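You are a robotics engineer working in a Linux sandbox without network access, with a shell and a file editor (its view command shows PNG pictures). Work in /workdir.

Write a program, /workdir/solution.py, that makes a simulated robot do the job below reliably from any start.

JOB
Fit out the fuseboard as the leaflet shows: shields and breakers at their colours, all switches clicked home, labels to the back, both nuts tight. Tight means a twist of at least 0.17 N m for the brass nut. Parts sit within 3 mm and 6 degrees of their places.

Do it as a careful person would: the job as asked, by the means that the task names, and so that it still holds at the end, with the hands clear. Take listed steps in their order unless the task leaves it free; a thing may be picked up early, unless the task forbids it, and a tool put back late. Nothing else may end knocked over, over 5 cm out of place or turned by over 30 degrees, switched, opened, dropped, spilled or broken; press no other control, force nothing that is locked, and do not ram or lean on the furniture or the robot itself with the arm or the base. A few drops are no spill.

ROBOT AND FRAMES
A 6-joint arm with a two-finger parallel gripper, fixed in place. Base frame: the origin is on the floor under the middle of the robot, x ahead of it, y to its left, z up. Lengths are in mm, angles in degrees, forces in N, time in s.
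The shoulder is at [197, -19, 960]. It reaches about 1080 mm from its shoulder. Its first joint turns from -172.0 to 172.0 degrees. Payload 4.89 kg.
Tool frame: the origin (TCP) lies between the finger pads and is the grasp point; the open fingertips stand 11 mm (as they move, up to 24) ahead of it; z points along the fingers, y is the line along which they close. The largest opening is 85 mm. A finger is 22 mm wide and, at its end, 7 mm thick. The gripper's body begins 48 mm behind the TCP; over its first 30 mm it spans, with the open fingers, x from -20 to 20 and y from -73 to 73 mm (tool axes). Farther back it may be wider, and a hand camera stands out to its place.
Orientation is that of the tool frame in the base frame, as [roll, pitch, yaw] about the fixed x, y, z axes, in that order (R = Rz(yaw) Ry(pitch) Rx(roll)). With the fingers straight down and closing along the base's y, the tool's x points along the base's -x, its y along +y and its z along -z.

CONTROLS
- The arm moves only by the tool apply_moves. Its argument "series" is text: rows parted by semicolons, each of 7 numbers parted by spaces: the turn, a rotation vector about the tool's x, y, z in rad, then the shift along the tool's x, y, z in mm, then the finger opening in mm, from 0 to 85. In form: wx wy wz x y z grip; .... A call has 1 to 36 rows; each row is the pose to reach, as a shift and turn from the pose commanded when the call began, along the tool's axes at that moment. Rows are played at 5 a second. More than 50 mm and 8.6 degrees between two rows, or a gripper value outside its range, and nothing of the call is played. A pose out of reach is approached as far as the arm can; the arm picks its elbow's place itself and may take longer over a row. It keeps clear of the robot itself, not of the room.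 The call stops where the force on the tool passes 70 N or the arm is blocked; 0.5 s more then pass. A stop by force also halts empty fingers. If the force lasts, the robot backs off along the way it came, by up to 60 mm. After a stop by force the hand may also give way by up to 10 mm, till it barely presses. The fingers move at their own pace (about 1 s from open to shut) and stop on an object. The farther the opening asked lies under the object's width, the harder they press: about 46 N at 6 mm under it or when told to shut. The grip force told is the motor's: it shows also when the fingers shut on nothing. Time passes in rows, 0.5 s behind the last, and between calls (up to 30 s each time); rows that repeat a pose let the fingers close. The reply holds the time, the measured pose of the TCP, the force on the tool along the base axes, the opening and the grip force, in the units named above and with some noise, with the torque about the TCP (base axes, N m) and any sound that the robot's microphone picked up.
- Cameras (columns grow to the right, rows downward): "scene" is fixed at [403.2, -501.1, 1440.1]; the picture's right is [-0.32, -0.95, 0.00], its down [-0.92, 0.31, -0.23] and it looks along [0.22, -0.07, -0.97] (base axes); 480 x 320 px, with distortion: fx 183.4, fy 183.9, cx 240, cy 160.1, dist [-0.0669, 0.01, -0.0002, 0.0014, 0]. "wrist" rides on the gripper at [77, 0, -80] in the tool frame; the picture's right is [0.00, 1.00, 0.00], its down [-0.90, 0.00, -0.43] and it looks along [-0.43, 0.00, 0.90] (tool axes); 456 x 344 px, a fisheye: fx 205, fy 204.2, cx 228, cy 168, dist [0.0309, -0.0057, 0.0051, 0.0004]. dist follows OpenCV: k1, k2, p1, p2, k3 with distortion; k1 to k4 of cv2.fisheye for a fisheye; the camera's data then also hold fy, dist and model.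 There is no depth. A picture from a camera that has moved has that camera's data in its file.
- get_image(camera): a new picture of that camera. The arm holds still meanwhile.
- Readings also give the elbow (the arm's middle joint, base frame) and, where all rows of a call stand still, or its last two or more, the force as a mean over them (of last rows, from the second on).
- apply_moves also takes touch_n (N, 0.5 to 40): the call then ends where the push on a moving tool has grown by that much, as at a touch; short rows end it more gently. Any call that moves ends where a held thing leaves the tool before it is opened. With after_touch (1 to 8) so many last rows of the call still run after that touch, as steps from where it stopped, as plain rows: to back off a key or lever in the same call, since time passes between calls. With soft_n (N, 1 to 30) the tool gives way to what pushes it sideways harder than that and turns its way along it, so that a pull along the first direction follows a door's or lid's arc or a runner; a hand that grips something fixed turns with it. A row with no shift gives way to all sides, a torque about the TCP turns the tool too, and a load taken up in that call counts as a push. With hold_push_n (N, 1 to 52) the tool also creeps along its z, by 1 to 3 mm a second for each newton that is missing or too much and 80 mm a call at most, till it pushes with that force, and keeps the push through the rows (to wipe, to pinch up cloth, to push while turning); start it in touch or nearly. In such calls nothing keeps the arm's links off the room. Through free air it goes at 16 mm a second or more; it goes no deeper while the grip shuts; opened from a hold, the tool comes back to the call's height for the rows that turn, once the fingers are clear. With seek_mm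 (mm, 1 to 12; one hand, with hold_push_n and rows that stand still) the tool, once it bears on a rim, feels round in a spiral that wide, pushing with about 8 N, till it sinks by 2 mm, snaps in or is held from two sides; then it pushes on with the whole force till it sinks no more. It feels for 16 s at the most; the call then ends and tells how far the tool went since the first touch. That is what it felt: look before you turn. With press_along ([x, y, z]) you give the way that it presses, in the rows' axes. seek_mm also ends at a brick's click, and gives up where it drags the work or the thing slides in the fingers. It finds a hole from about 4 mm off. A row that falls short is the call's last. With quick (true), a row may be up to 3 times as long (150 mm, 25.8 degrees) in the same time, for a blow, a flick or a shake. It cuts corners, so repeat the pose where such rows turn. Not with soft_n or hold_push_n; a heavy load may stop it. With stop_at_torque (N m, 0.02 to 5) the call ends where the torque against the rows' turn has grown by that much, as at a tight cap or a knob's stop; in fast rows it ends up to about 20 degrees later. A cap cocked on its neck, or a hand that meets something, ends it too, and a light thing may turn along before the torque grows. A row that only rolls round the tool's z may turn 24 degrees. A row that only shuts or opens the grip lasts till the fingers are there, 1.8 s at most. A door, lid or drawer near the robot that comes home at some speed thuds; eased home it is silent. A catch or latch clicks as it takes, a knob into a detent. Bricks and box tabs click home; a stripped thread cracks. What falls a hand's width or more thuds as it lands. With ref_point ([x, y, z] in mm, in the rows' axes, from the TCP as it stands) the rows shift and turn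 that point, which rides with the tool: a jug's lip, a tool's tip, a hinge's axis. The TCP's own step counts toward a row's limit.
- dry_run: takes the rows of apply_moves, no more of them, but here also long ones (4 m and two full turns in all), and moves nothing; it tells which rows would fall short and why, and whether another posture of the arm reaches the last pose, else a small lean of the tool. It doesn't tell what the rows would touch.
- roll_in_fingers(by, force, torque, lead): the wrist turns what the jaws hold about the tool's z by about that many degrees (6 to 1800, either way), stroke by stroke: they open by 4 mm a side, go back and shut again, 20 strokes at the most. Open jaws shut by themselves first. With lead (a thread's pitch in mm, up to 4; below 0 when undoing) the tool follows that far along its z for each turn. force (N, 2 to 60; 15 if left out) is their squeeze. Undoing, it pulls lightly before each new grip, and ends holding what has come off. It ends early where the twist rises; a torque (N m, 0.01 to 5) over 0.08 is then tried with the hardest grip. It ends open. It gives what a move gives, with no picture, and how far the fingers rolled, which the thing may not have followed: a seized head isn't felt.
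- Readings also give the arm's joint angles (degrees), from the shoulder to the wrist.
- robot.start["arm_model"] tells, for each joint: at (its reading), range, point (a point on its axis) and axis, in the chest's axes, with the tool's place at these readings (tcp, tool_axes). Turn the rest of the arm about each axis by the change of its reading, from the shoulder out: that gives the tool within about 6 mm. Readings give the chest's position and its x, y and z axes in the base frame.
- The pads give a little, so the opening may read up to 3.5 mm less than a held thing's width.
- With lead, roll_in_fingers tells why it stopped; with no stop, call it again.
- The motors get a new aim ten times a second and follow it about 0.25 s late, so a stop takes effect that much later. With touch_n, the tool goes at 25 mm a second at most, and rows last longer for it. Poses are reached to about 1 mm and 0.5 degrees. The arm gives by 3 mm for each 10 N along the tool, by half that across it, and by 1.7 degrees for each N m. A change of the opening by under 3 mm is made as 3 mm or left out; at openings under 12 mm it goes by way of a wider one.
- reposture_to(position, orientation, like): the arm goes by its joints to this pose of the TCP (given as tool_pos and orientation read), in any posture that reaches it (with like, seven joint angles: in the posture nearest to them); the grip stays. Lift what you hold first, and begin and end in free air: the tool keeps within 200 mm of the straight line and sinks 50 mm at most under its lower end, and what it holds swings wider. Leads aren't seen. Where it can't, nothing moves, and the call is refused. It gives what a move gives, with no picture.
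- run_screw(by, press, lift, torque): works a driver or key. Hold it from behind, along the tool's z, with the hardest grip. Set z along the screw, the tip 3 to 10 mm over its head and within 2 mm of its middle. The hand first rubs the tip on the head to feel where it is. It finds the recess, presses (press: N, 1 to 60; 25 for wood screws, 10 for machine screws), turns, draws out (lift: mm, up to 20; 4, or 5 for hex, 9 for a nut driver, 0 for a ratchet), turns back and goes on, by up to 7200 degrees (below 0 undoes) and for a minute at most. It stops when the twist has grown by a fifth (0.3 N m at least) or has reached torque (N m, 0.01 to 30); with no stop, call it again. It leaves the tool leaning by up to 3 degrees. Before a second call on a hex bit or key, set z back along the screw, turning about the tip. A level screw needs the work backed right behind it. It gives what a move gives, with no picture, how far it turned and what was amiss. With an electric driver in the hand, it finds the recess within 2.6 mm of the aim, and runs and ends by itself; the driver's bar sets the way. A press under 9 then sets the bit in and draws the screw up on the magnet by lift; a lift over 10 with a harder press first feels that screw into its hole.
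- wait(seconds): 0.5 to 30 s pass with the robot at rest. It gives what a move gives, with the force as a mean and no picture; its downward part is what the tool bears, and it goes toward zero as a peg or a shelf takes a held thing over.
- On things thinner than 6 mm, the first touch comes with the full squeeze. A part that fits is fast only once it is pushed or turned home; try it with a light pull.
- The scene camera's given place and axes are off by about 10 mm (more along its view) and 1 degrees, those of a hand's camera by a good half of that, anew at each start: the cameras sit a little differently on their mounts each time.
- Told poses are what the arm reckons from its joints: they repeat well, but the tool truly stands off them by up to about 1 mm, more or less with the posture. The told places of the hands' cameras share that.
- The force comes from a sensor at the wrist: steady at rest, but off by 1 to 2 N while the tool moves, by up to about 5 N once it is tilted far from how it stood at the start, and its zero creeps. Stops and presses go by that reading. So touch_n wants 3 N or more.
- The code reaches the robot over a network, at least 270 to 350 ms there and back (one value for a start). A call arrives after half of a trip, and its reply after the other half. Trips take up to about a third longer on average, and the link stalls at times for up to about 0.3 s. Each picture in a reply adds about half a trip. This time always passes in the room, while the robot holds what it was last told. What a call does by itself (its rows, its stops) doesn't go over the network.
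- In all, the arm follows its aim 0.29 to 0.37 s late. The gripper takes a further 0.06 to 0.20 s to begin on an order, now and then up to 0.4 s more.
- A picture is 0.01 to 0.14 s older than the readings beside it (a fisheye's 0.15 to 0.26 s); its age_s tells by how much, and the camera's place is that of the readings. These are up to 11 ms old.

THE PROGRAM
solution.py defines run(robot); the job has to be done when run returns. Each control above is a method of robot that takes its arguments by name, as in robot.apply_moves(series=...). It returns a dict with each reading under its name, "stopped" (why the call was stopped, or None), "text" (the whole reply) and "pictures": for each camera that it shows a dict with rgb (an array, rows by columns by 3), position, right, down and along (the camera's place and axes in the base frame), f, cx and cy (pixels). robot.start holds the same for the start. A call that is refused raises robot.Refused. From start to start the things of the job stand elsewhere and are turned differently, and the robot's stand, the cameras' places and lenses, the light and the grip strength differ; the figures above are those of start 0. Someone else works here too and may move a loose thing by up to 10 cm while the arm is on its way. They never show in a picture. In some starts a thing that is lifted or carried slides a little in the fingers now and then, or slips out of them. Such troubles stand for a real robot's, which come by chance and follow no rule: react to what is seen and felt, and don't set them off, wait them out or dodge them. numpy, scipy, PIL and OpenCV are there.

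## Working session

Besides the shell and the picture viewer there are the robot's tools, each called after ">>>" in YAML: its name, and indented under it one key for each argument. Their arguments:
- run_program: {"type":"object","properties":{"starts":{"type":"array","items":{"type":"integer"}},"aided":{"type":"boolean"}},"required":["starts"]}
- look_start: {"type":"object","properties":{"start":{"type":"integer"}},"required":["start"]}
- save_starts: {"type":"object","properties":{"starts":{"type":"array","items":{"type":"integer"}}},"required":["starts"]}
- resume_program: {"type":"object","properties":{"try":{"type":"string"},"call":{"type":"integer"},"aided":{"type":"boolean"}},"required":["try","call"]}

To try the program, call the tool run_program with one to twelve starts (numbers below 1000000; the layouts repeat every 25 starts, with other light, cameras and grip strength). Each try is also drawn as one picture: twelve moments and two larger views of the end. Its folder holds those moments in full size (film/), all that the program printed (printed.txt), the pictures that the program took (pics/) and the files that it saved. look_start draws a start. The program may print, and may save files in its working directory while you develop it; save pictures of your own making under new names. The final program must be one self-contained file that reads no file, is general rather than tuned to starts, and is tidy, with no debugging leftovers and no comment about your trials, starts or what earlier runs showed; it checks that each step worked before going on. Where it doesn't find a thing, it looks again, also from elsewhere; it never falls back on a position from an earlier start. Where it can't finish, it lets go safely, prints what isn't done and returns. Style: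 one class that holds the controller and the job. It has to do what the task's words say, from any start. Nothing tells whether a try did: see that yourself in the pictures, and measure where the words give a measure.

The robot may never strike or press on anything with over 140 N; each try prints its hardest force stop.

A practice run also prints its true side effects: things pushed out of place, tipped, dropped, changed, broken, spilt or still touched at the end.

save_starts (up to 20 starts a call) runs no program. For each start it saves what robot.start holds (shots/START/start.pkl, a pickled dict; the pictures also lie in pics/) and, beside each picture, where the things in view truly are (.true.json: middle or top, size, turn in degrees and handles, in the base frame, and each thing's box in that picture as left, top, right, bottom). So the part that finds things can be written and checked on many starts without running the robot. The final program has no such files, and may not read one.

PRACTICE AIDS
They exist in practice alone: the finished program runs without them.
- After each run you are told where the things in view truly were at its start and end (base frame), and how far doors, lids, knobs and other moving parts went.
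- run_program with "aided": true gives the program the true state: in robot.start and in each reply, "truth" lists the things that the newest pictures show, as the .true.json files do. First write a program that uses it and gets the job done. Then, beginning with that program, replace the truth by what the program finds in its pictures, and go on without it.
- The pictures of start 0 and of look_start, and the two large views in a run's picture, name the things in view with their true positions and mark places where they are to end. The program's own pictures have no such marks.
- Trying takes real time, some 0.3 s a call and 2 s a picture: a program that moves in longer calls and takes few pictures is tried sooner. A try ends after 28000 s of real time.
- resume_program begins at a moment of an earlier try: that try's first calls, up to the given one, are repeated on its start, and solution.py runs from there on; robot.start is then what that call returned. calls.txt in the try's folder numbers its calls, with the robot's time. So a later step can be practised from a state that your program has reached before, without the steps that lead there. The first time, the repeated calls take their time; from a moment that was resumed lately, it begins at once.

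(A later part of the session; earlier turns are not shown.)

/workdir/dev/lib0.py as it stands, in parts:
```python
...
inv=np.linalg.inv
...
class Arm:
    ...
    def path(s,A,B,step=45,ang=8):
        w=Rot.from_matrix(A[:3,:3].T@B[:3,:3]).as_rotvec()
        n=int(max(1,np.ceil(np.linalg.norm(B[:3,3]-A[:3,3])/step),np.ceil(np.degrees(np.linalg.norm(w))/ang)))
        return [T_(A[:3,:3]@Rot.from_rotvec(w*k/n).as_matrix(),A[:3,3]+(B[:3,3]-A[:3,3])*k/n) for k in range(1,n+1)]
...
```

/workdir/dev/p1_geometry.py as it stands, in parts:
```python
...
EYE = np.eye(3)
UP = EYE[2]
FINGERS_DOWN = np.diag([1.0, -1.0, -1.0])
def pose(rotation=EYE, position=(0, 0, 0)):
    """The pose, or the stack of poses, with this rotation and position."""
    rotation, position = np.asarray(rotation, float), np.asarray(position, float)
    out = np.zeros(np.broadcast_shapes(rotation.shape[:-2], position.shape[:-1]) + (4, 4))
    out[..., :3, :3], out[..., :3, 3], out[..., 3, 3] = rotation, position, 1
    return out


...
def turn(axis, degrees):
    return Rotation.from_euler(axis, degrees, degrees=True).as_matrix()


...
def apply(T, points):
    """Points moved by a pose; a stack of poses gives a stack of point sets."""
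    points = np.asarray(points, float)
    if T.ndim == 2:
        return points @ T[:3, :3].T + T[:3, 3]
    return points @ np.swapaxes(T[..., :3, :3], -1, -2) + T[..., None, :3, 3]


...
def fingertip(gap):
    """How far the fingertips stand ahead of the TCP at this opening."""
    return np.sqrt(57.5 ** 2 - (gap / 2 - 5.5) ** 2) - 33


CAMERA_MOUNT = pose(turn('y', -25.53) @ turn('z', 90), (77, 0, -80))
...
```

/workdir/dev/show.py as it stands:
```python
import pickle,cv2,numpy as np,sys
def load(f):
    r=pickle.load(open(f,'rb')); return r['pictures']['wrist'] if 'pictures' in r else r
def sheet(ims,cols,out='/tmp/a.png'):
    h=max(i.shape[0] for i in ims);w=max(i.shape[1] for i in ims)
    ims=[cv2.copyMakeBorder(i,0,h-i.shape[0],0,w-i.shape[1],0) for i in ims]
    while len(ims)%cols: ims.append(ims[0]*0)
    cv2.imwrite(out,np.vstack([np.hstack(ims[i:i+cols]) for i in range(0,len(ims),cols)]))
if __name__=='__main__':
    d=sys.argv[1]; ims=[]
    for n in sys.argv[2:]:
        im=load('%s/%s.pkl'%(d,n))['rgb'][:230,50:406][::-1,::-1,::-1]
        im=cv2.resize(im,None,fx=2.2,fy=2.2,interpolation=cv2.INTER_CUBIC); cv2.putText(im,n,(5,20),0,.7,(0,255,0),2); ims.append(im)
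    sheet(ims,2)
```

View /tmp/b.png

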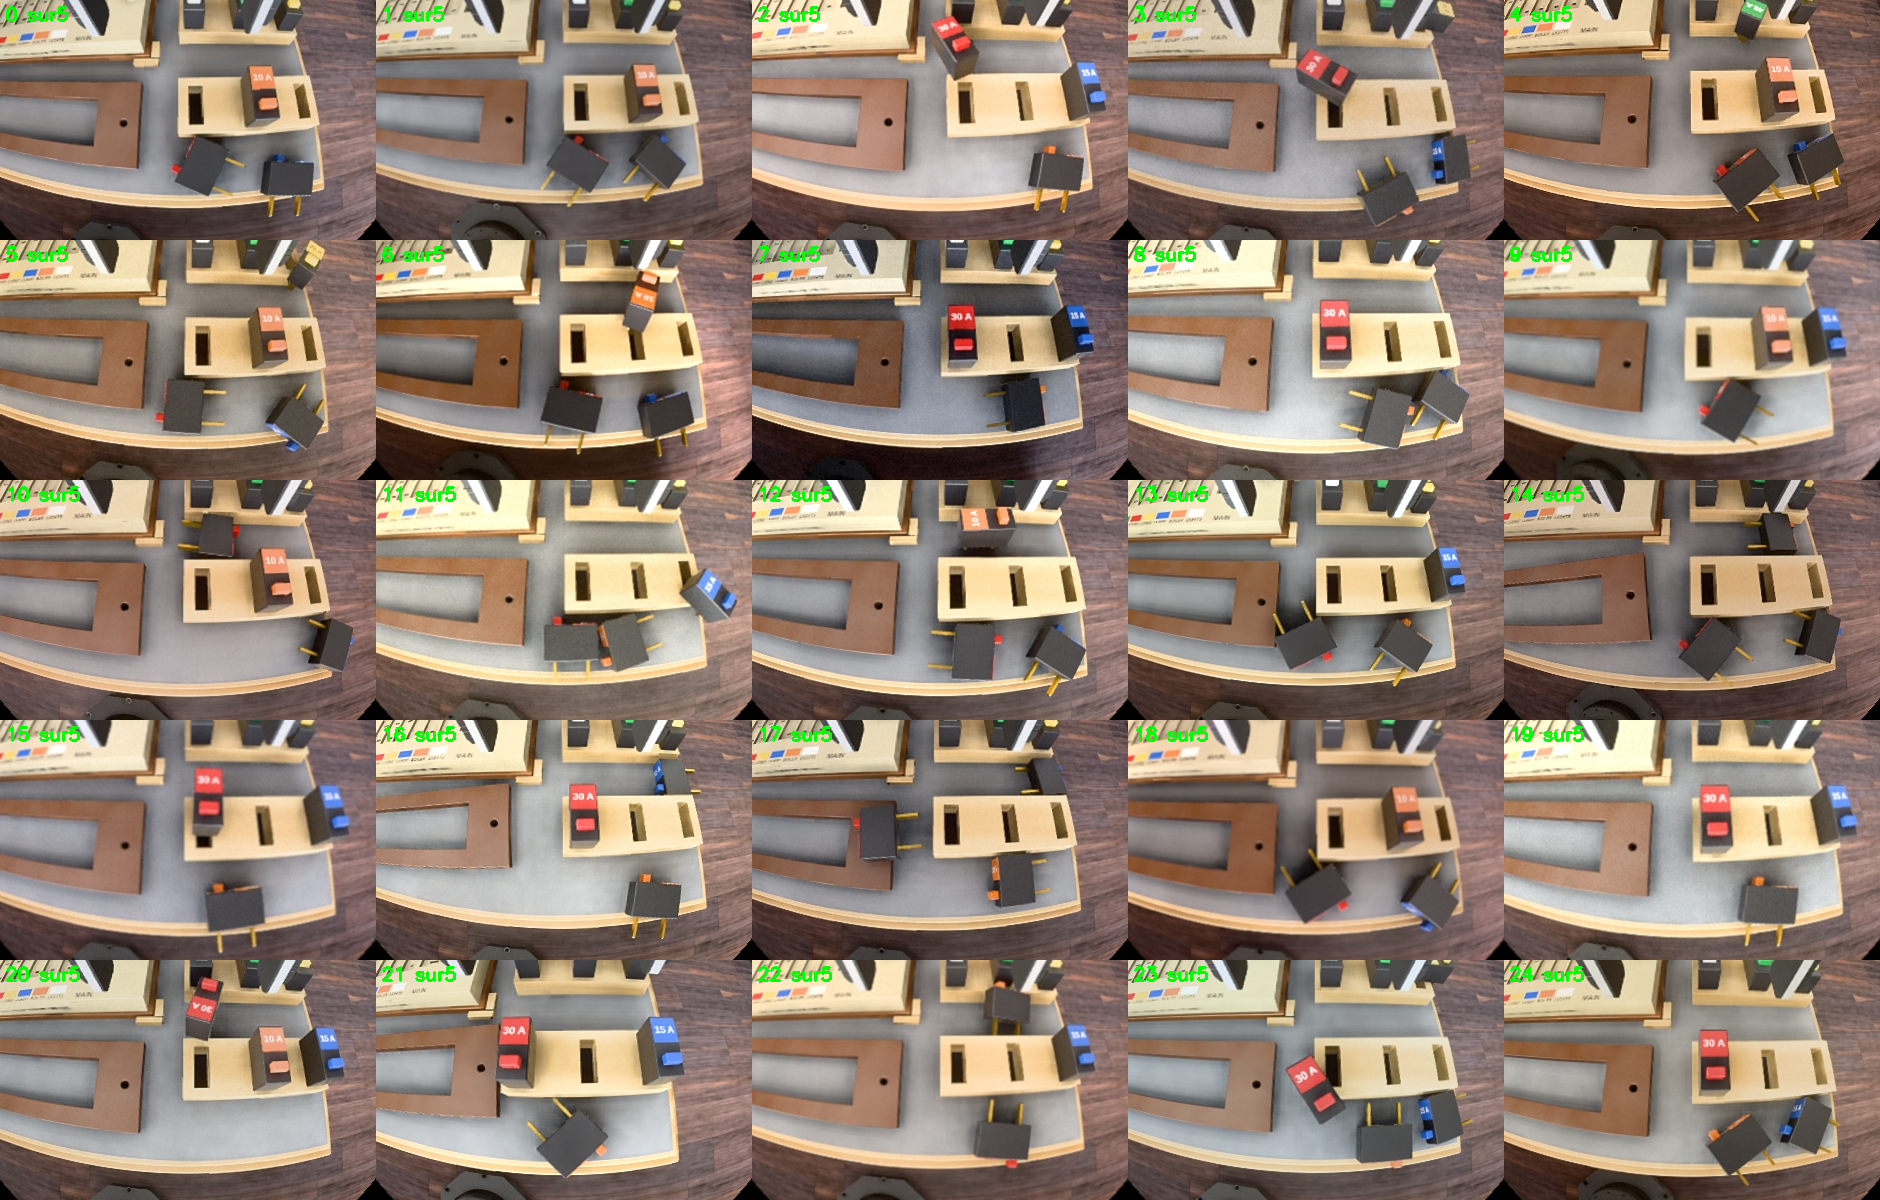

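View /tmp/a.png

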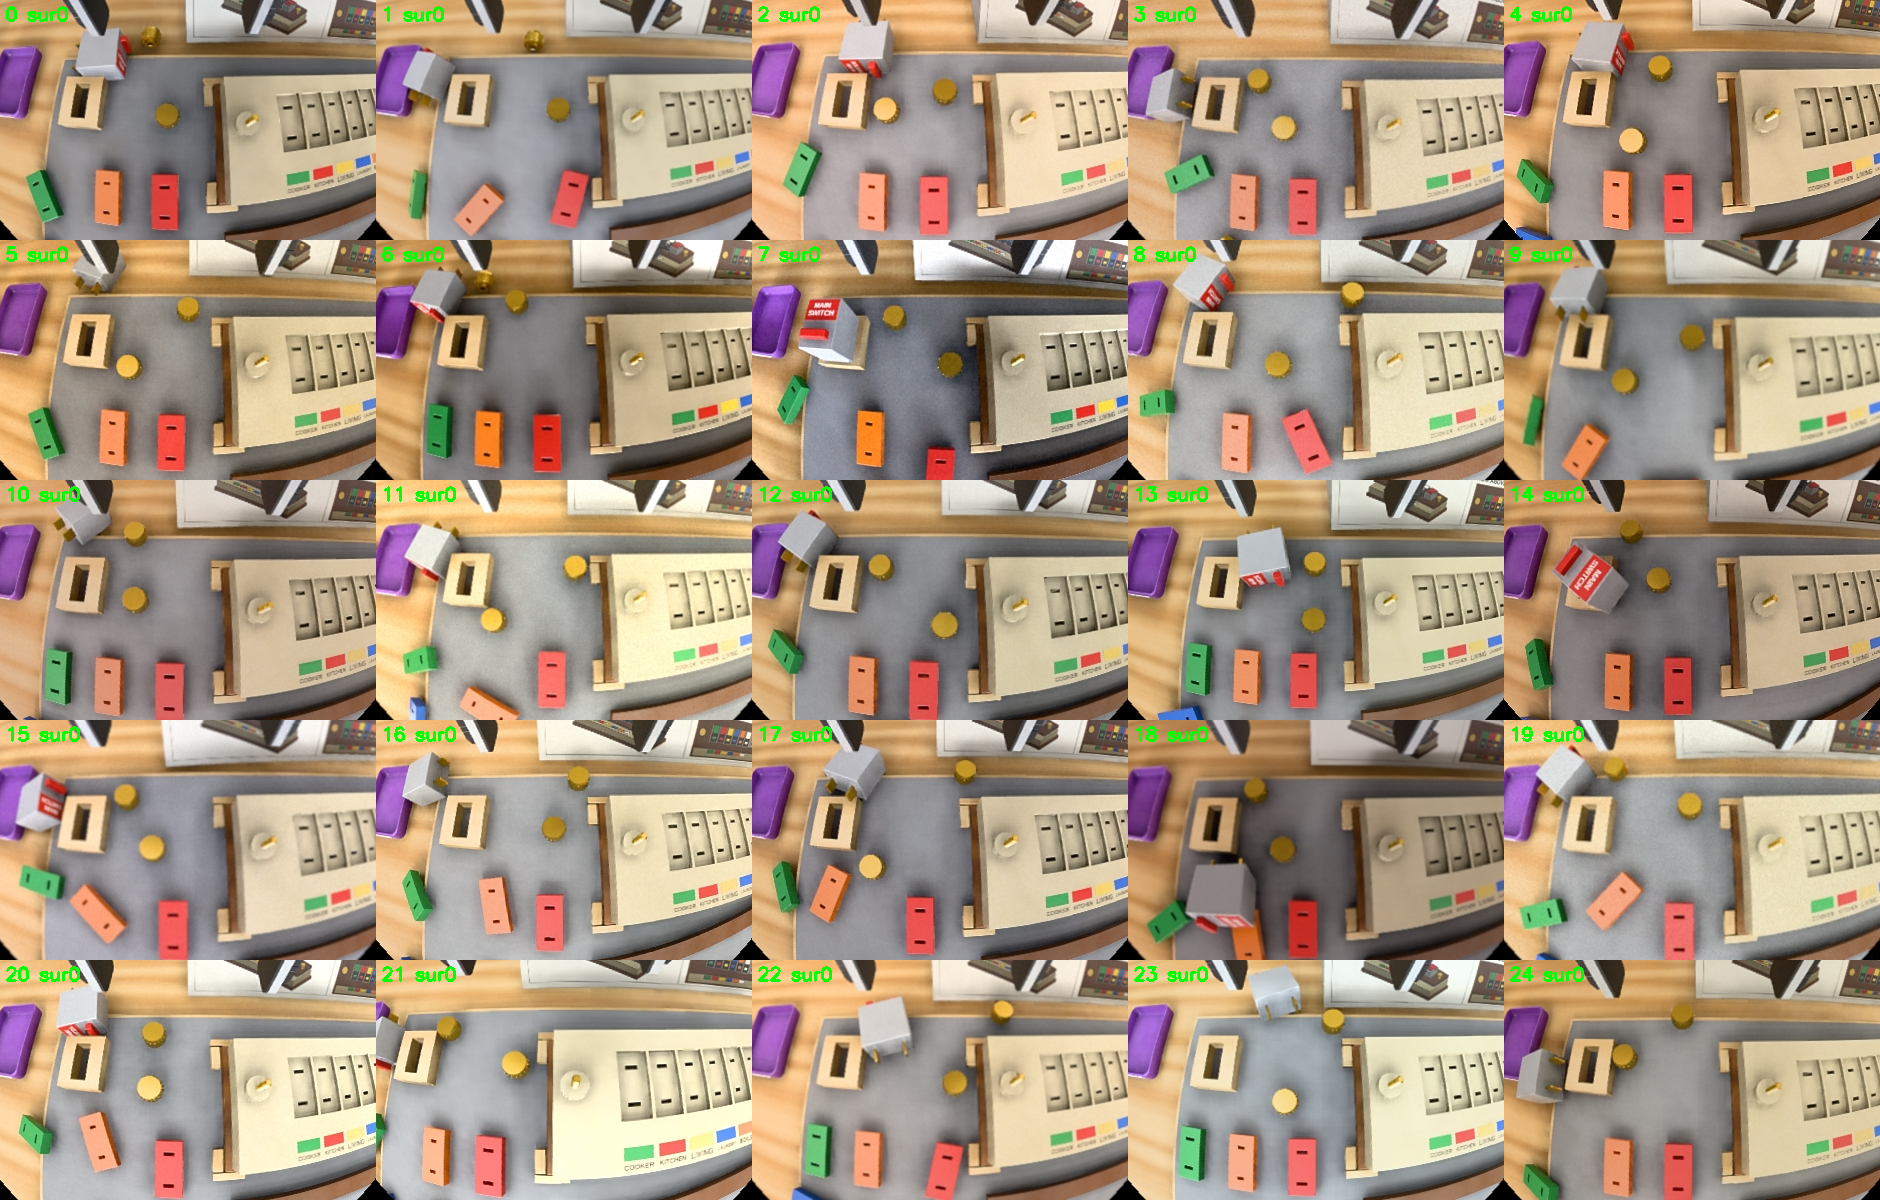

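```bash
cd /workdir/dev; python - <<'E'
import pickle
D,dv=pickle.load(open('meas1.pkl','rb'))
print({k:round(float(v),1) for k,v in D.items() if '/' not in k})
E
python - <<'E'
import pickle,sys,numpy as np
sys.path.insert(0,'/workdir/dev')
from p1_geometry import *
for s in range(25):
    d=pickle.load(open('/workdir/data/s%d.pkl'%s,'rb')); B=d['B']
    o=[]
    for t in d['truth']:
        if t['tilt']>3: o.append('%s %s t%d'%(t['name'][:12],np.round(apply(inv(B),t['centre'])).astype(int).tolist(),t['tilt']))
    print(s,len(d['truth']),'; '.join(o))
import json
print([ (t['name'],t.get('centre'),t.get('size')) for t in json.load(open('/workdir/shots/0/pics/000_scene.true.json'))['things'] if 'shield' not in t['name'] and 'breaker' not in t['name']])
E
```

```text
{'bx': 0.1, 'by': 161.0, 'byaw': 0.0, 'bz': 40.7, 'bw': 165.2, 'bf': -73.6, 'bb': 50.4, 'pitch': 30.0, 'p0': -98.1, 'pw': 13.5, 'pl': 29.4, 'pd': 5.0, 'mx': 93.0, 'mw': 19.6, 'ml': 26.2, 'md': 5.0, 'slot': 16.0, 'sw': 12.6, 'sy': -56.3, 'sh': 5.6, 'stud': 148.2, 'bossr': 11.0, 'bossh': 9.7, 'studr': 2.9, 'studh': 32.8, 'matl': -374.5, 'matr': 375.0, 'matf': -76.6, 'matb': 261.0, 'matz': 0.0, 'r1x': 286.5, 'r1y': 16.9, 'r2y': 137.5, 'rw': 78.2, 'rl': 30.0, 'rh': 26.5, 'rsw': 7.4, 'rsl': 20.8, 'rp': 60.2, 'hx': -307.4, 'hy': 180.5, 'hw': 27.2, 'hl': 32.5, 'hh': 18.7, 'hsw': 8.2, 'hsl': 18.2, 'cw': 165.0, 'cl': 49.0, 'ch': 6.0, 'ww': 114.9, 'wl': 28.7, 'wx': -0.2, 'wy': 0.3, 'holex': 148.1, 'holer': 4.1, 'shw': 13.0, 'shl': 29.0, 'shh': 7.0, 'shs': 16.0, 'shsl': 1.7, 'kw': 12.0, 'kl': 26.0, 'kt': 25.4, 'kb': -9.6, 'kp': 16.0, 'kpt': 1.4, 'kpb': -32.8, 'ty': -13.3, 'tl': 4.0, 'tw': 7.1, 'tt': 33.2, 'lab': 1.7, 'Mw': 19.0, 'Ml': 26.0, 'Mt': 29.2, 'Mb': -20.7, 'Mpb': -34.7, 'Mpw': 7.4, 'Mty': -18.5, 'Mtl': 4.6, 'Mtw':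 13.1, 'Mtt': 33.4, 'Mlab': -1.9, 'nr': 12.3, 'nt': 10.2, 'nb': -6.2, 'nkr': 8.0, 's0': 5.4, 'k0': 5.5, 's1': 5.0, 'k1': 4.4, 's2': 4.5, 'k2': 4.4, 's3': 3.9, 'k3': 3.5, 's4': 3.5, 'k4': 3.3, 's5': 2.9, 'k5': 2.8, 's6': 7.5, 'he0': -6.6, 'he1': -0.3, 'he2': -7.7, 'he3': 0.0, 'he4': -0.7, 'he5': 1.7}
0 16 red-labelled [238, -209, 12] t90; blue-labelle [322, -235, 12] t90; main switch  [-308, 89, 19] t90; brass nut [-250, 125, 1] t88
1 16 green shield [-391, -94, 2] t42; blue shield [-387, -208, 5] t26; red-labelled [217, -215, 12] t90; blue-labelle [304, -219, 12] t90; main switch  [-391, 58, 16] t85; brass nut [-252, 118, 1] t88
2 16 red-labelled [214, -94, 35] t5; orange-label [319, -228, 12] t90; main switch  [-303, 96, 19] t90
3 16 blue-labelle [369, -208, 12] t90; orange-label [276, -232, 12] t90; main switch  [-390, 34, 17] t108
4 16 green shield [-396, -71, 3] t14; blue shield [-396, -150, 2] t13; red-labelled [263, -229, 12] t90; blue-labelle [342, -220, 12] t90; main switch  [-318, 90, 19] t90
5 16 red-labelled [215, -206, 12] t90; blue-labelle [330, -225, 12] t90; main switch  [-335, 135, 8] t90
6 16 blue shield [-386, -202, 6] t19; red-labelled [217, -218, 12] t90; blue-labelle [318, -231, 12] t90; orange-label [293, -109, 36] t13; main switch  [-370, 94, 19] t90; brass nut [-316, 118, 1] t88
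7 16 green shield [-392, -46, 3] t18; orange-label [286, -210, 12] t90
8 16 green shield [-393, -51, 4] t15; blue-labelle [337, -212, 12] t90; orange-label [268, -215, 12] t90; main switch  [-348, 101, 19] t90
9 16 green shield [-392, -69, 2] t45; red-labelled [258, -210, 12] t90; main switch  [-343, 87, 21] t98
10 16 red-labelled [236, -81, 12] t90; blue-labelle [364, -209, 12] t90; main switch  [-345, 120, 16] t99
11 16 green shield [-385, -75, 6] t20; blue shield [-388, -155, 3] t34; red-labelled [214, -213, 12] t90; orange-label [274, -206, 12] t90; main switch  [-378, 66, 19] t90
12 16 green shield [-389, -55, 5] t17; red-labelled [233, -205, 12] t90; blue-labelle [324, -223, 12] t90; main switch  [-374, 79, 19] t90
13 16 red-labelled [193, -197, 14] t95; orange-label [296, -220, 12] t90; main switch  [-273, 62, 19] t90
14 16 green shield [-392, -74, 3] t18; blue shield [-392, -159, 4] t16; red-labelled [231, -212, 12] t90; blue-labelle [341, -204, 12] t90; orange-label [307, -81, 12] t90
15 16 blue shield [-388, -184, 4] t25; orange-label [255, -230, 12] t90; main switch  [-393, 51, 16] t72
16 16 green shield [-384, -63, 6] t22; blue shield [-384, -172, 6] t20; blue-labelle [356, -87, 12] t90; orange-label [299, -235, 12] t90; main switch  [-392, 85, 16] t106
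17 16 green shield [-391, -53, 4] t18; red-labelled [162, -154, 24] t90; blue-labelle [342, -86, 12] t90; orange-label [295, -202, 12] t90; main switch  [-309, 94, 20] t98
18 16 red-labelled [204, -201, 12] t90; blue-labelle [329, -222, 12] t90; main switch  [-300, -41, 27] t65
19 16 orange-label [277, -228, 12] t90; main switch  [-369, 87, 19] t90
20 16 green shield [-384, -58, 6] t21; blue shield [-396, -191, 3] t14; red-labelled [228, -90, 35] t4; main switch  [-336, 95, 19] t90
21 16 green shield [-443, -74, 4] t17; orange-label [216, -212, 12] t90; main switch  [-440, 46, 17] t88
22 16 red-labelled [270, -216, 12] t90; orange-label [287, -82, 22] t69; main switch  [-272, 67, 19] t90
23 16 blue-labelle [352, -202, 12] t90; orange-label [276, -214, 12] t90; main switch  [-263, 119, 15] t101
24 16 green shield [-385, -117, 6] t20; blue shield [-388, -190, 4] t21; blue-labelle [335, -210, 12] t90; orange-label [256, -223, 12] t90; main switch  [-387, 10, 18] t110
[('cover frame', [305.0, -506.0, 757.0], [330.0, 98.0, 12.0]), ('main switch block', [699.0, -465.0, 770.0], [38.0, 52.0, 72.0]), ('brass nut', [588.0, -474.0, 761.0], [25.0, 25.0, 21.0]), ('brass nut', [684.0, -532.0, 752.0], [25.0, 25.0, 21.0])]
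```

```bash
cd /workdir/dev; cat > p2_shapes.py <<'E'


# ----------------------------------------------------------------------------------------- shapes

COLOURS = ('green', 'red', 'yellow', 'blue', 'orange', 'white')
MATERIALS = COLOURS + ('dark', 'brass', 'grey', 'brown', 'purple', 'label', 'other')
POCKETS = -98.0 + 30 * np.arange(6)
MAIN_POCKET, STUD, SWATCH_ROW = 93.0, 148.0, -56.3
BOARD_TOP, POCKET_FLOOR, BOSS_TOP, STUD_TOP, TABLE = 40.5, 35.3, 50.0, 73.3, -12.0
RACKS, RACK_TOP = ((286.5, -144.0), (286.5, -23.7)), 26.3
HOLDER, HOLDER_TOP = (-307.4, 19.5), 18.5
CORNERS = np.array(list(itertools.product((-1, 1), repeat=3)))


def box(x, y, z):
    """Centre and half size of a box given by its ranges; one number is a range about zero."""
    low, high = np.array([(-r, r) if np.isscalar(r) else r for r in (x, y, z)], float).T
    return np.r_[(low + high) / 2, (high - low) / 2]


def around(middle, half):
    return middle - half, middle + half


def edge(a, b, facing, also_facing, spacing, rounded=False):
    """Samples of an edge: place, direction, the normals on its two sides, and whether it only
    shows as the outline of a round surface."""
    count = int(np.ceil(norm(b - a) / spacing))
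    places = a + (0.05 + 0.9 * (np.arange(count)[:, None] + 0.5) / count) * (b - a)
    return np.c_[places, np.tile(np.r_[(b - a) / norm(b - a), facing, also_facing, rounded], (count, 1))]


def box_edges(solid, spacing, footed=True):
    found = []
    for k, s, t in itertools.product(range(3), (-1, 1), (-1, 1)):
        one, other, along = s * EYE[k - 1], t * EYE[k - 2], solid[3:] * EYE[k]
        if footed or one[2] + other[2] >= 0 and min(one[2], other[2]) >= 0:
            middle = solid[:3] + solid[3:] * (one + other)
            found.append(edge(middle - along, middle + along, one, other, spacing))
    return np.vstack(found)


def frame_edges(x, y, z, spacing):
    """The four sides of a level rectangle that faces up."""
    flat = box(x, y, (z, z))
    corners = flat[:3] + flat[3:] * np.array([(-1, -1, 0), (1, -1, 0), (1, 1, 0), (-1, 1, 0)])
    return np.vstack([edge(corners[k - 1], corners[k], UP, UP, spacing) for k in range(4)])


def spokes(count, offset=0.0):
    angle = (np.arange(count) + offset) * 2 * np.pi / count
    return np.c_[np.cos(angle), np.sin(angle), 0 * angle]


def ring_edges(centre, radius, count, facing=UP, walled=True):
    out, face = spokes(count), np.tile(facing, (count, 1))
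    return np.c_[centre + radius * out, np.cross(UP, out), face, out if walled else face, np.zeros(count)]


def tube_edges(x, radius, low, high, spacing):
    return np.vstack([edge(radius * out + (x, 0, low), radius * out + (x, 0, high), before, after, spacing, True)
                      for out, before, after in zip(spokes(36), spokes(36, -0.5), spokes(36, 0.5))])


def inside(points, solid, margin=0.0):
    return (abs(points - solid[:3]) <= solid[3:] + margin).all(-1)


def box_skin(solid, material, spacing):
    """Samples of a box's faces: place, normal, area and material."""
    found = []
    for k, side in itertools.product(range(3), (-1, 1)):
        counts = np.where(np.arange(3) == k, 1, np.ceil(2 * solid[3:] / spacing)).astype(int)
        grid = (np.indices(counts).reshape(3, -1).T + 0.5) / counts * 2 - 1 + side * EYE[k]
        area = 4 * solid[3:].prod() / solid[3 + k] / len(grid)
        rest = np.r_[side * EYE[k], area, MATERIALS.index(material)]
        found.append(np.c_[solid[:3] + grid * solid[3:], np.tile(rest, (len(grid), 1))])
    return np.vstack(found)


def shape_of(kind, pieces, marks=(), paints=(), **more):
    """A shape made of boxes, each given with its material and the spacing of its samples."""
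    boxes = np.array([solid for solid, _, _ in pieces])
    skin = np.vstack([box_skin(*piece) for piece in pieces])
    edges = np.vstack([box_edges(solid, min(spacing, 8)) for solid, _, spacing in pieces] + list(marks))
    for solid in boxes:
        skin = skin[~inside(skin[:, :3] + 0.1 * skin[:, 3:6], solid)]
        edges = edges[~inside(edges[:, :3] + 0.1 * (edges[:, 6:9] + edges[:, 9:12]), solid, 0.01)]
    for region, material in paints:
        skin[inside(skin[:, :3], region), 7] = MATERIALS.index(material)
    return Record(kind=kind, boxes=boxes, skin=skin, edges=edges, material=pieces[0][1], **more)


STANDING = [EYE]
ON_SIDE = [turn('y', 90), turn('y', -90)]
ON_END = [turn('x', 90), turn('x', -90)]


def shield_shape(index):
    slots = [frame_edges(5.5 - index / 2, around(y, 1.7), 7, 6) for y in (-16, 16)]
    return shape_of('shield', [(box(13, 29, 7), COLOURS[index], 6)], slots, stances=STANDING + ON_SIDE[:1])


def switch_shape(kind, body, material, toggle, blades, label_from, colour, weight):
    """A breaker or the main switch: a body with a toggle and a label on top and two blades below."""
    width, top = body[3], body[2] + body[5]
    pieces = [(body, material, 7), (toggle, colour, 5)]
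    pieces += [(box(blades[0], around(y, 1.4), (blades[1], body[2] - body[5])), 'brass', 5) for y in (-16, 16)]
    label = edge(np.array([-width, label_from, top]), np.array([width, label_from, top]), UP, UP, 6)
    shape = shape_of(kind, pieces, [label], [(box(width, (label_from, 26), around(top, 0.1)), colour)],
                     stances=STANDING + ON_SIDE + ON_END)
    shape.skin[shape.skin[:, 7] != MATERIALS.index(material), 6] *= weight
    return shape


def nut_shape():
    sides = [np.c_[12.3 * spokes(10) + z * UP, spokes(10), np.tile((64, 7), (10, 1))] for z in (-2, 6)]
    ends = [np.c_[r * spokes(n) + z * UP, np.tile((0, 0, np.sign(z), 36, 7), (n, 1))]
            for z in (10.5, -10.5 + 4.3) for r, n in ((3.5, 3), (9.5, 10))]
    neck = np.c_[8 * spokes(6) - 8.5 * UP, spokes(6), np.tile((36, 7), (6, 1))]
    edges = [ring_edges(10.3 * UP, 12.3, 20), ring_edges(-6.2 * UP, 12.3, 20, -UP), tube_edges(0, 12.3, -5, 9, 4),
             ring_edges(-10.5 * UP, 8, 14, -UP), tube_edges(0, 8, -10, -7, 4)]
    return Record(kind='nut', boxes=np.array([box(12.3, 12.3, (-6.2, 10.5)), box(8, 8, (-10.5, -6.2))]),
                  skin=np.vstack(sides + ends + [neck]), edges=np.vstack(edges), material='brass',
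                  stances=STANDING + ON_SIDE[:1] + [FINGERS_DOWN])


def cover_shape():
    bars = [box(165, (28.7, 49), 6), box(165, (-49, -28.7), 6), box((115, 165), 28.7, 6), box((-165, -115), 28.7, 6)]
    shape = shape_of('cover', [(bar, 'brown', 14) for bar in bars], stances=STANDING)
    holes = [ring_edges((x, 0, 6), 4, 8, walled=False) for x in (-STUD, STUD)]
    shape.edges = np.vstack([box_edges(box(165, 49, 6), 10), frame_edges(115, 28.7, 6, 9)] + holes)
    return shape


def board_shape():
    body = box(165.2, (-73.6, 50.4), (0, BOARD_TOP))
    edges = [frame_edges(165.2, (-73.6, 50.4), BOARD_TOP, 10),
             frame_edges(around(MAIN_POCKET, 19.6), 26.3, BOARD_TOP, 9)]
    for index, x in enumerate(POCKETS):
        edges += [frame_edges(around(x, 13.5), 29.4, BOARD_TOP, 10),
                  frame_edges(around(x, 12.6), around(SWATCH_ROW, 5.6), BOARD_TOP, 6.5)]
        edges += [frame_edges(around(x, 5.5 - index / 2), around(y, 1.6), POCKET_FLOOR, 6) for y in (-16, 16)]
    edges += [frame_edges(around(MAIN_POCKET, 7.5), around(y, 1.6), POCKET_FLOOR, 6) for y in (-16, 16)]
    boxes = [box(165.2, (-73.6, 50.4), (0, POCKET_FLOOR)), box(165.2, (-73.6, -29.6), (0, BOARD_TOP)),
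             box(165.2, (29.6, 50.4), (0, BOARD_TOP))]
    for x in (-STUD, STUD):
        edges += [ring_edges((x, 0, BOSS_TOP), 11, 12), tube_edges(x, 3, BOSS_TOP + 2, STUD_TOP - 2, 4)]
        boxes += [box(around(x, 3), 3, (BOSS_TOP, STUD_TOP)), box(around(x, 11), 11, (BOARD_TOP, BOSS_TOP)),
                  box(around(0.94 * x, 26), 30, (0, BOARD_TOP))]
    return Record(kind='board', boxes=np.array(boxes), edges=np.vstack(edges), body=body)


def tray_shape():
    """The mat that everything stands on, with the two racks and the main switch's holder."""
    stands = [box(around(x, 78.2), around(y, 30), (0, RACK_TOP)) for x, y in RACKS]
    stands.append(box(around(HOLDER[0], 27.2), around(HOLDER[1], 32.5), (0, HOLDER_TOP)))
    edges = [box_edges(stand, 9, footed=False) for stand in stands] + [frame_edges(374.8, (-237.6, 100), 0, 12)]
    edges += [frame_edges(around(x + dx, 7.4), around(y, 20.8), RACK_TOP, 9) for x, y in RACKS for dx in (-60, 0, 60)]
    return Record(kind='tray', boxes=np.array([box(380, (-243, 105), (TABLE, 0))] + stands), edges=np.vstack(edges))


SHIELDS = [shield_shape(index) for index in range(6)]
BREAKER = switch_shape('breaker', box(12, 26, (-9.8, 25.5)), 'dark', box(7, (-17.3, -9.3), (25.5, 33.5)),
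                       (4, -33.3), 1.7, 'label', 2.0)
MAIN = switch_shape('main', box(19, 26, (-21, 29)), 'grey', box(13, (-19, -10), (29, 36)), (7, -36), 0, 'red', 3.0)
NUT, COVER, BOARD, TRAY = nut_shape(), cover_shape(), board_shape(), tray_shape()
E
cat > p3_vision.py <<'E'


# --------------------------------------------------------------------------------------- pictures

def view_of(picture, correction):
    """A picture of the hand camera, with the camera's told pose corrected by its calibration."""
    axes = Rotation.from_matrix(np.array([picture['right'], picture['down'], picture['along']]).T).as_matrix()
    told = pose(axes, picture['position'])
    return Record(rgb=picture['rgb'].astype(np.float32), told=told, camera=told @ correction,
                  tool=told @ inv(CAMERA_MOUNT), focal=np.array([picture['f'], picture['fy']]),
                  centre=np.array([picture['cx'], picture['cy']]), lens=np.r_[picture['dist'][::-1], 1])


def pixels_of(view, seen):
    """The pixels of points given in the camera's frame."""
    off_axis = np.hypot(seen[..., 0], seen[..., 1]) + 1e-6
    angle = np.arctan2(off_axis, seen[..., 2])
    scale = angle * np.polyval(view.lens.astype(seen.dtype), angle * angle) / off_axis
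    return seen[..., :2] * scale[..., None] * view.focal.astype(seen.dtype) + view.centre.astype(seen.dtype)


def project(view, points):
    return pixels_of(view, apply(inv(view.camera), points))


def rays_of(view, pixels):
    """Unit directions in the base frame through pixels."""
    plane = (pixels - view.centre) / view.focal
    radius, angles = norm(plane, axis=-1, keepdims=True) + 1e-9, np.linspace(0, 1.5, 200)
    angle = np.interp(radius, angles * np.polyval(view.lens, angles ** 2), angles)
    return np.concatenate([plane / radius * np.sin(angle), np.cos(angle)], -1) @ view.camera[:3, :3].T


def sample(image, pixels):
    """An image's values at pixels given as rows of a table."""
    pixels = pixels.astype(np.float32)
    return cv2.remap(image, pixels[..., 0], pixels[..., 1], cv2.INTER_LINEAR, borderMode=cv2.BORDER_REPLICATE)


def hit(origins, directions, solid):
    """How far rays go until they enter a box; infinite where they miss it."""
    with np.errstate(divide='ignore', invalid='ignore'):
        middle, spread = (solid[:3] - origins) / directions, solid[3:] / abs(directions)
        near, far = middle - spread, middle + spread
    near = np.maximum(np.maximum(near[..., 0], near[..., 1]), near[..., 2])
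    far = np.minimum(np.minimum(far[..., 0], far[..., 1]), far[..., 2])
    return np.where((far > near) & (far > 0), near, np.inf)
E
cat > build.py <<'E'
import sys,glob
parts=sorted(glob.glob('/workdir/dev/p[0-9]_*.py'))
src=''.join(open(p).read() for p in parts)
open('/workdir/dev/prog.py','w').write(src)
if 'final' in sys.argv: open('/workdir/solution.py','w').write(src)
if 'dev' in sys.argv: open('/workdir/solution.py','w').write(src+open('/workdir/dev/footer.py').read())
E
python build.py; python - <<'E'
import sys; sys.path.insert(0,'/workdir/dev')
from prog import *
for s in (SHIELDS[0],BREAKER,MAIN,NUT,COVER,BOARD,TRAY): print(s.kind,len(s.edges),len(getattr(s,'skin',[])))
E
ls ../runs/008_start0/*.pkl ../runs/009_start0/*.pkl ../runs/010_start0/*.pkl | xargs -n1 basename | tr '\n' ' '
```

```text
shield 84 190
breaker 146 290
main 159 410
nut 234 52
cover 262 380
board 764 0
tray 434 0
grip0.pkl grip1.pkl grip2.pkl h_breaker.pkl h_shield.pkl p_breaker.pkl p_shield.pkl breakers.pkl hb0.pkl hb2.pkl hb4.pkl hb5.pkl hs0.pkl hs1.pkl hs2.pkl hs3.pkl hs4.pkl hs5.pkl shields.pkl c0.pkl c1.pkl c2.pkl c3.pkl c4.pkl c5.pkl n0.pkl n1.pkl n2.pkl 
```

```bash
cd /workdir/dev; cat > /tmp/g.py <<'E'
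import sys; sys.path.insert(0,'/workdir/dev')
from prog import *
import pickle
from show import sheet
def hand_boxes(gap):
    tip=fingertip(gap); g=gap/2
    o=[]
    for s in(-1,1):
        f=lambda a,b:tuple(sorted((s*a,s*b)))
        o+=[box(11,f(g,g+7.5),(tip-20,tip)),box(11,f(g,g+15),(tip-38,tip-20)),box(14,f(g,g+30),(tip-55,tip-38))]
    o+=[box(20,73,(-78,-48)),box(38,38,(-140,-78))]
    return np.array(o)
ims=[]
he=pose(Rotation.from_rotvec(np.array([.01,-.72,1.7])*.005).as_matrix(),(-6.58,-.34,-7.73))
for f,gap in [('005_start0/b0',85),('008_start0/h_breaker',52),('009_start0/hs0',58),('010_start0/n0',24.4),('010_start0/c0',21.2),('008_start0/p_breaker',68)]:
    p=pickle.load(open('../runs/%s.pkl'%f,'rb')); p=p['pictures']['wrist'] if 'pictures' in p else p
    v=view_of(p,he); k=2
    im=cv2.resize((255*(p['rgb'][130:,70:386,::-1]/255)**.6).astype(np.uint8),None,fx=k,fy=k,interpolation=cv2.INTER_CUBIC)
    for b in hand_boxes(gap):
        for q in project(v,apply(v.tool,box_edges(b,1.5)[:,:3])):
            cv2.circle(im,tuple((((q-[70,130])+.5)*k-.5).round().astype(int)),0,(255,0,255),-1)
    ims.append(im)
for i in range(3):
    p=pickle.load(open('../runs/008_start0/grip%d.pkl'%i,'rb')); p=p['pictures']['scene']
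    ims.append(cv2.resize((255*(p['rgb'][:,:,::-1]/255)**.6).astype(np.uint8),None,fx=1.3,fy=1.3,interpolation=cv2.INTER_CUBIC))
sheet(ims,3)
E
python /tmp/g.py
```

```text
(no output)
```

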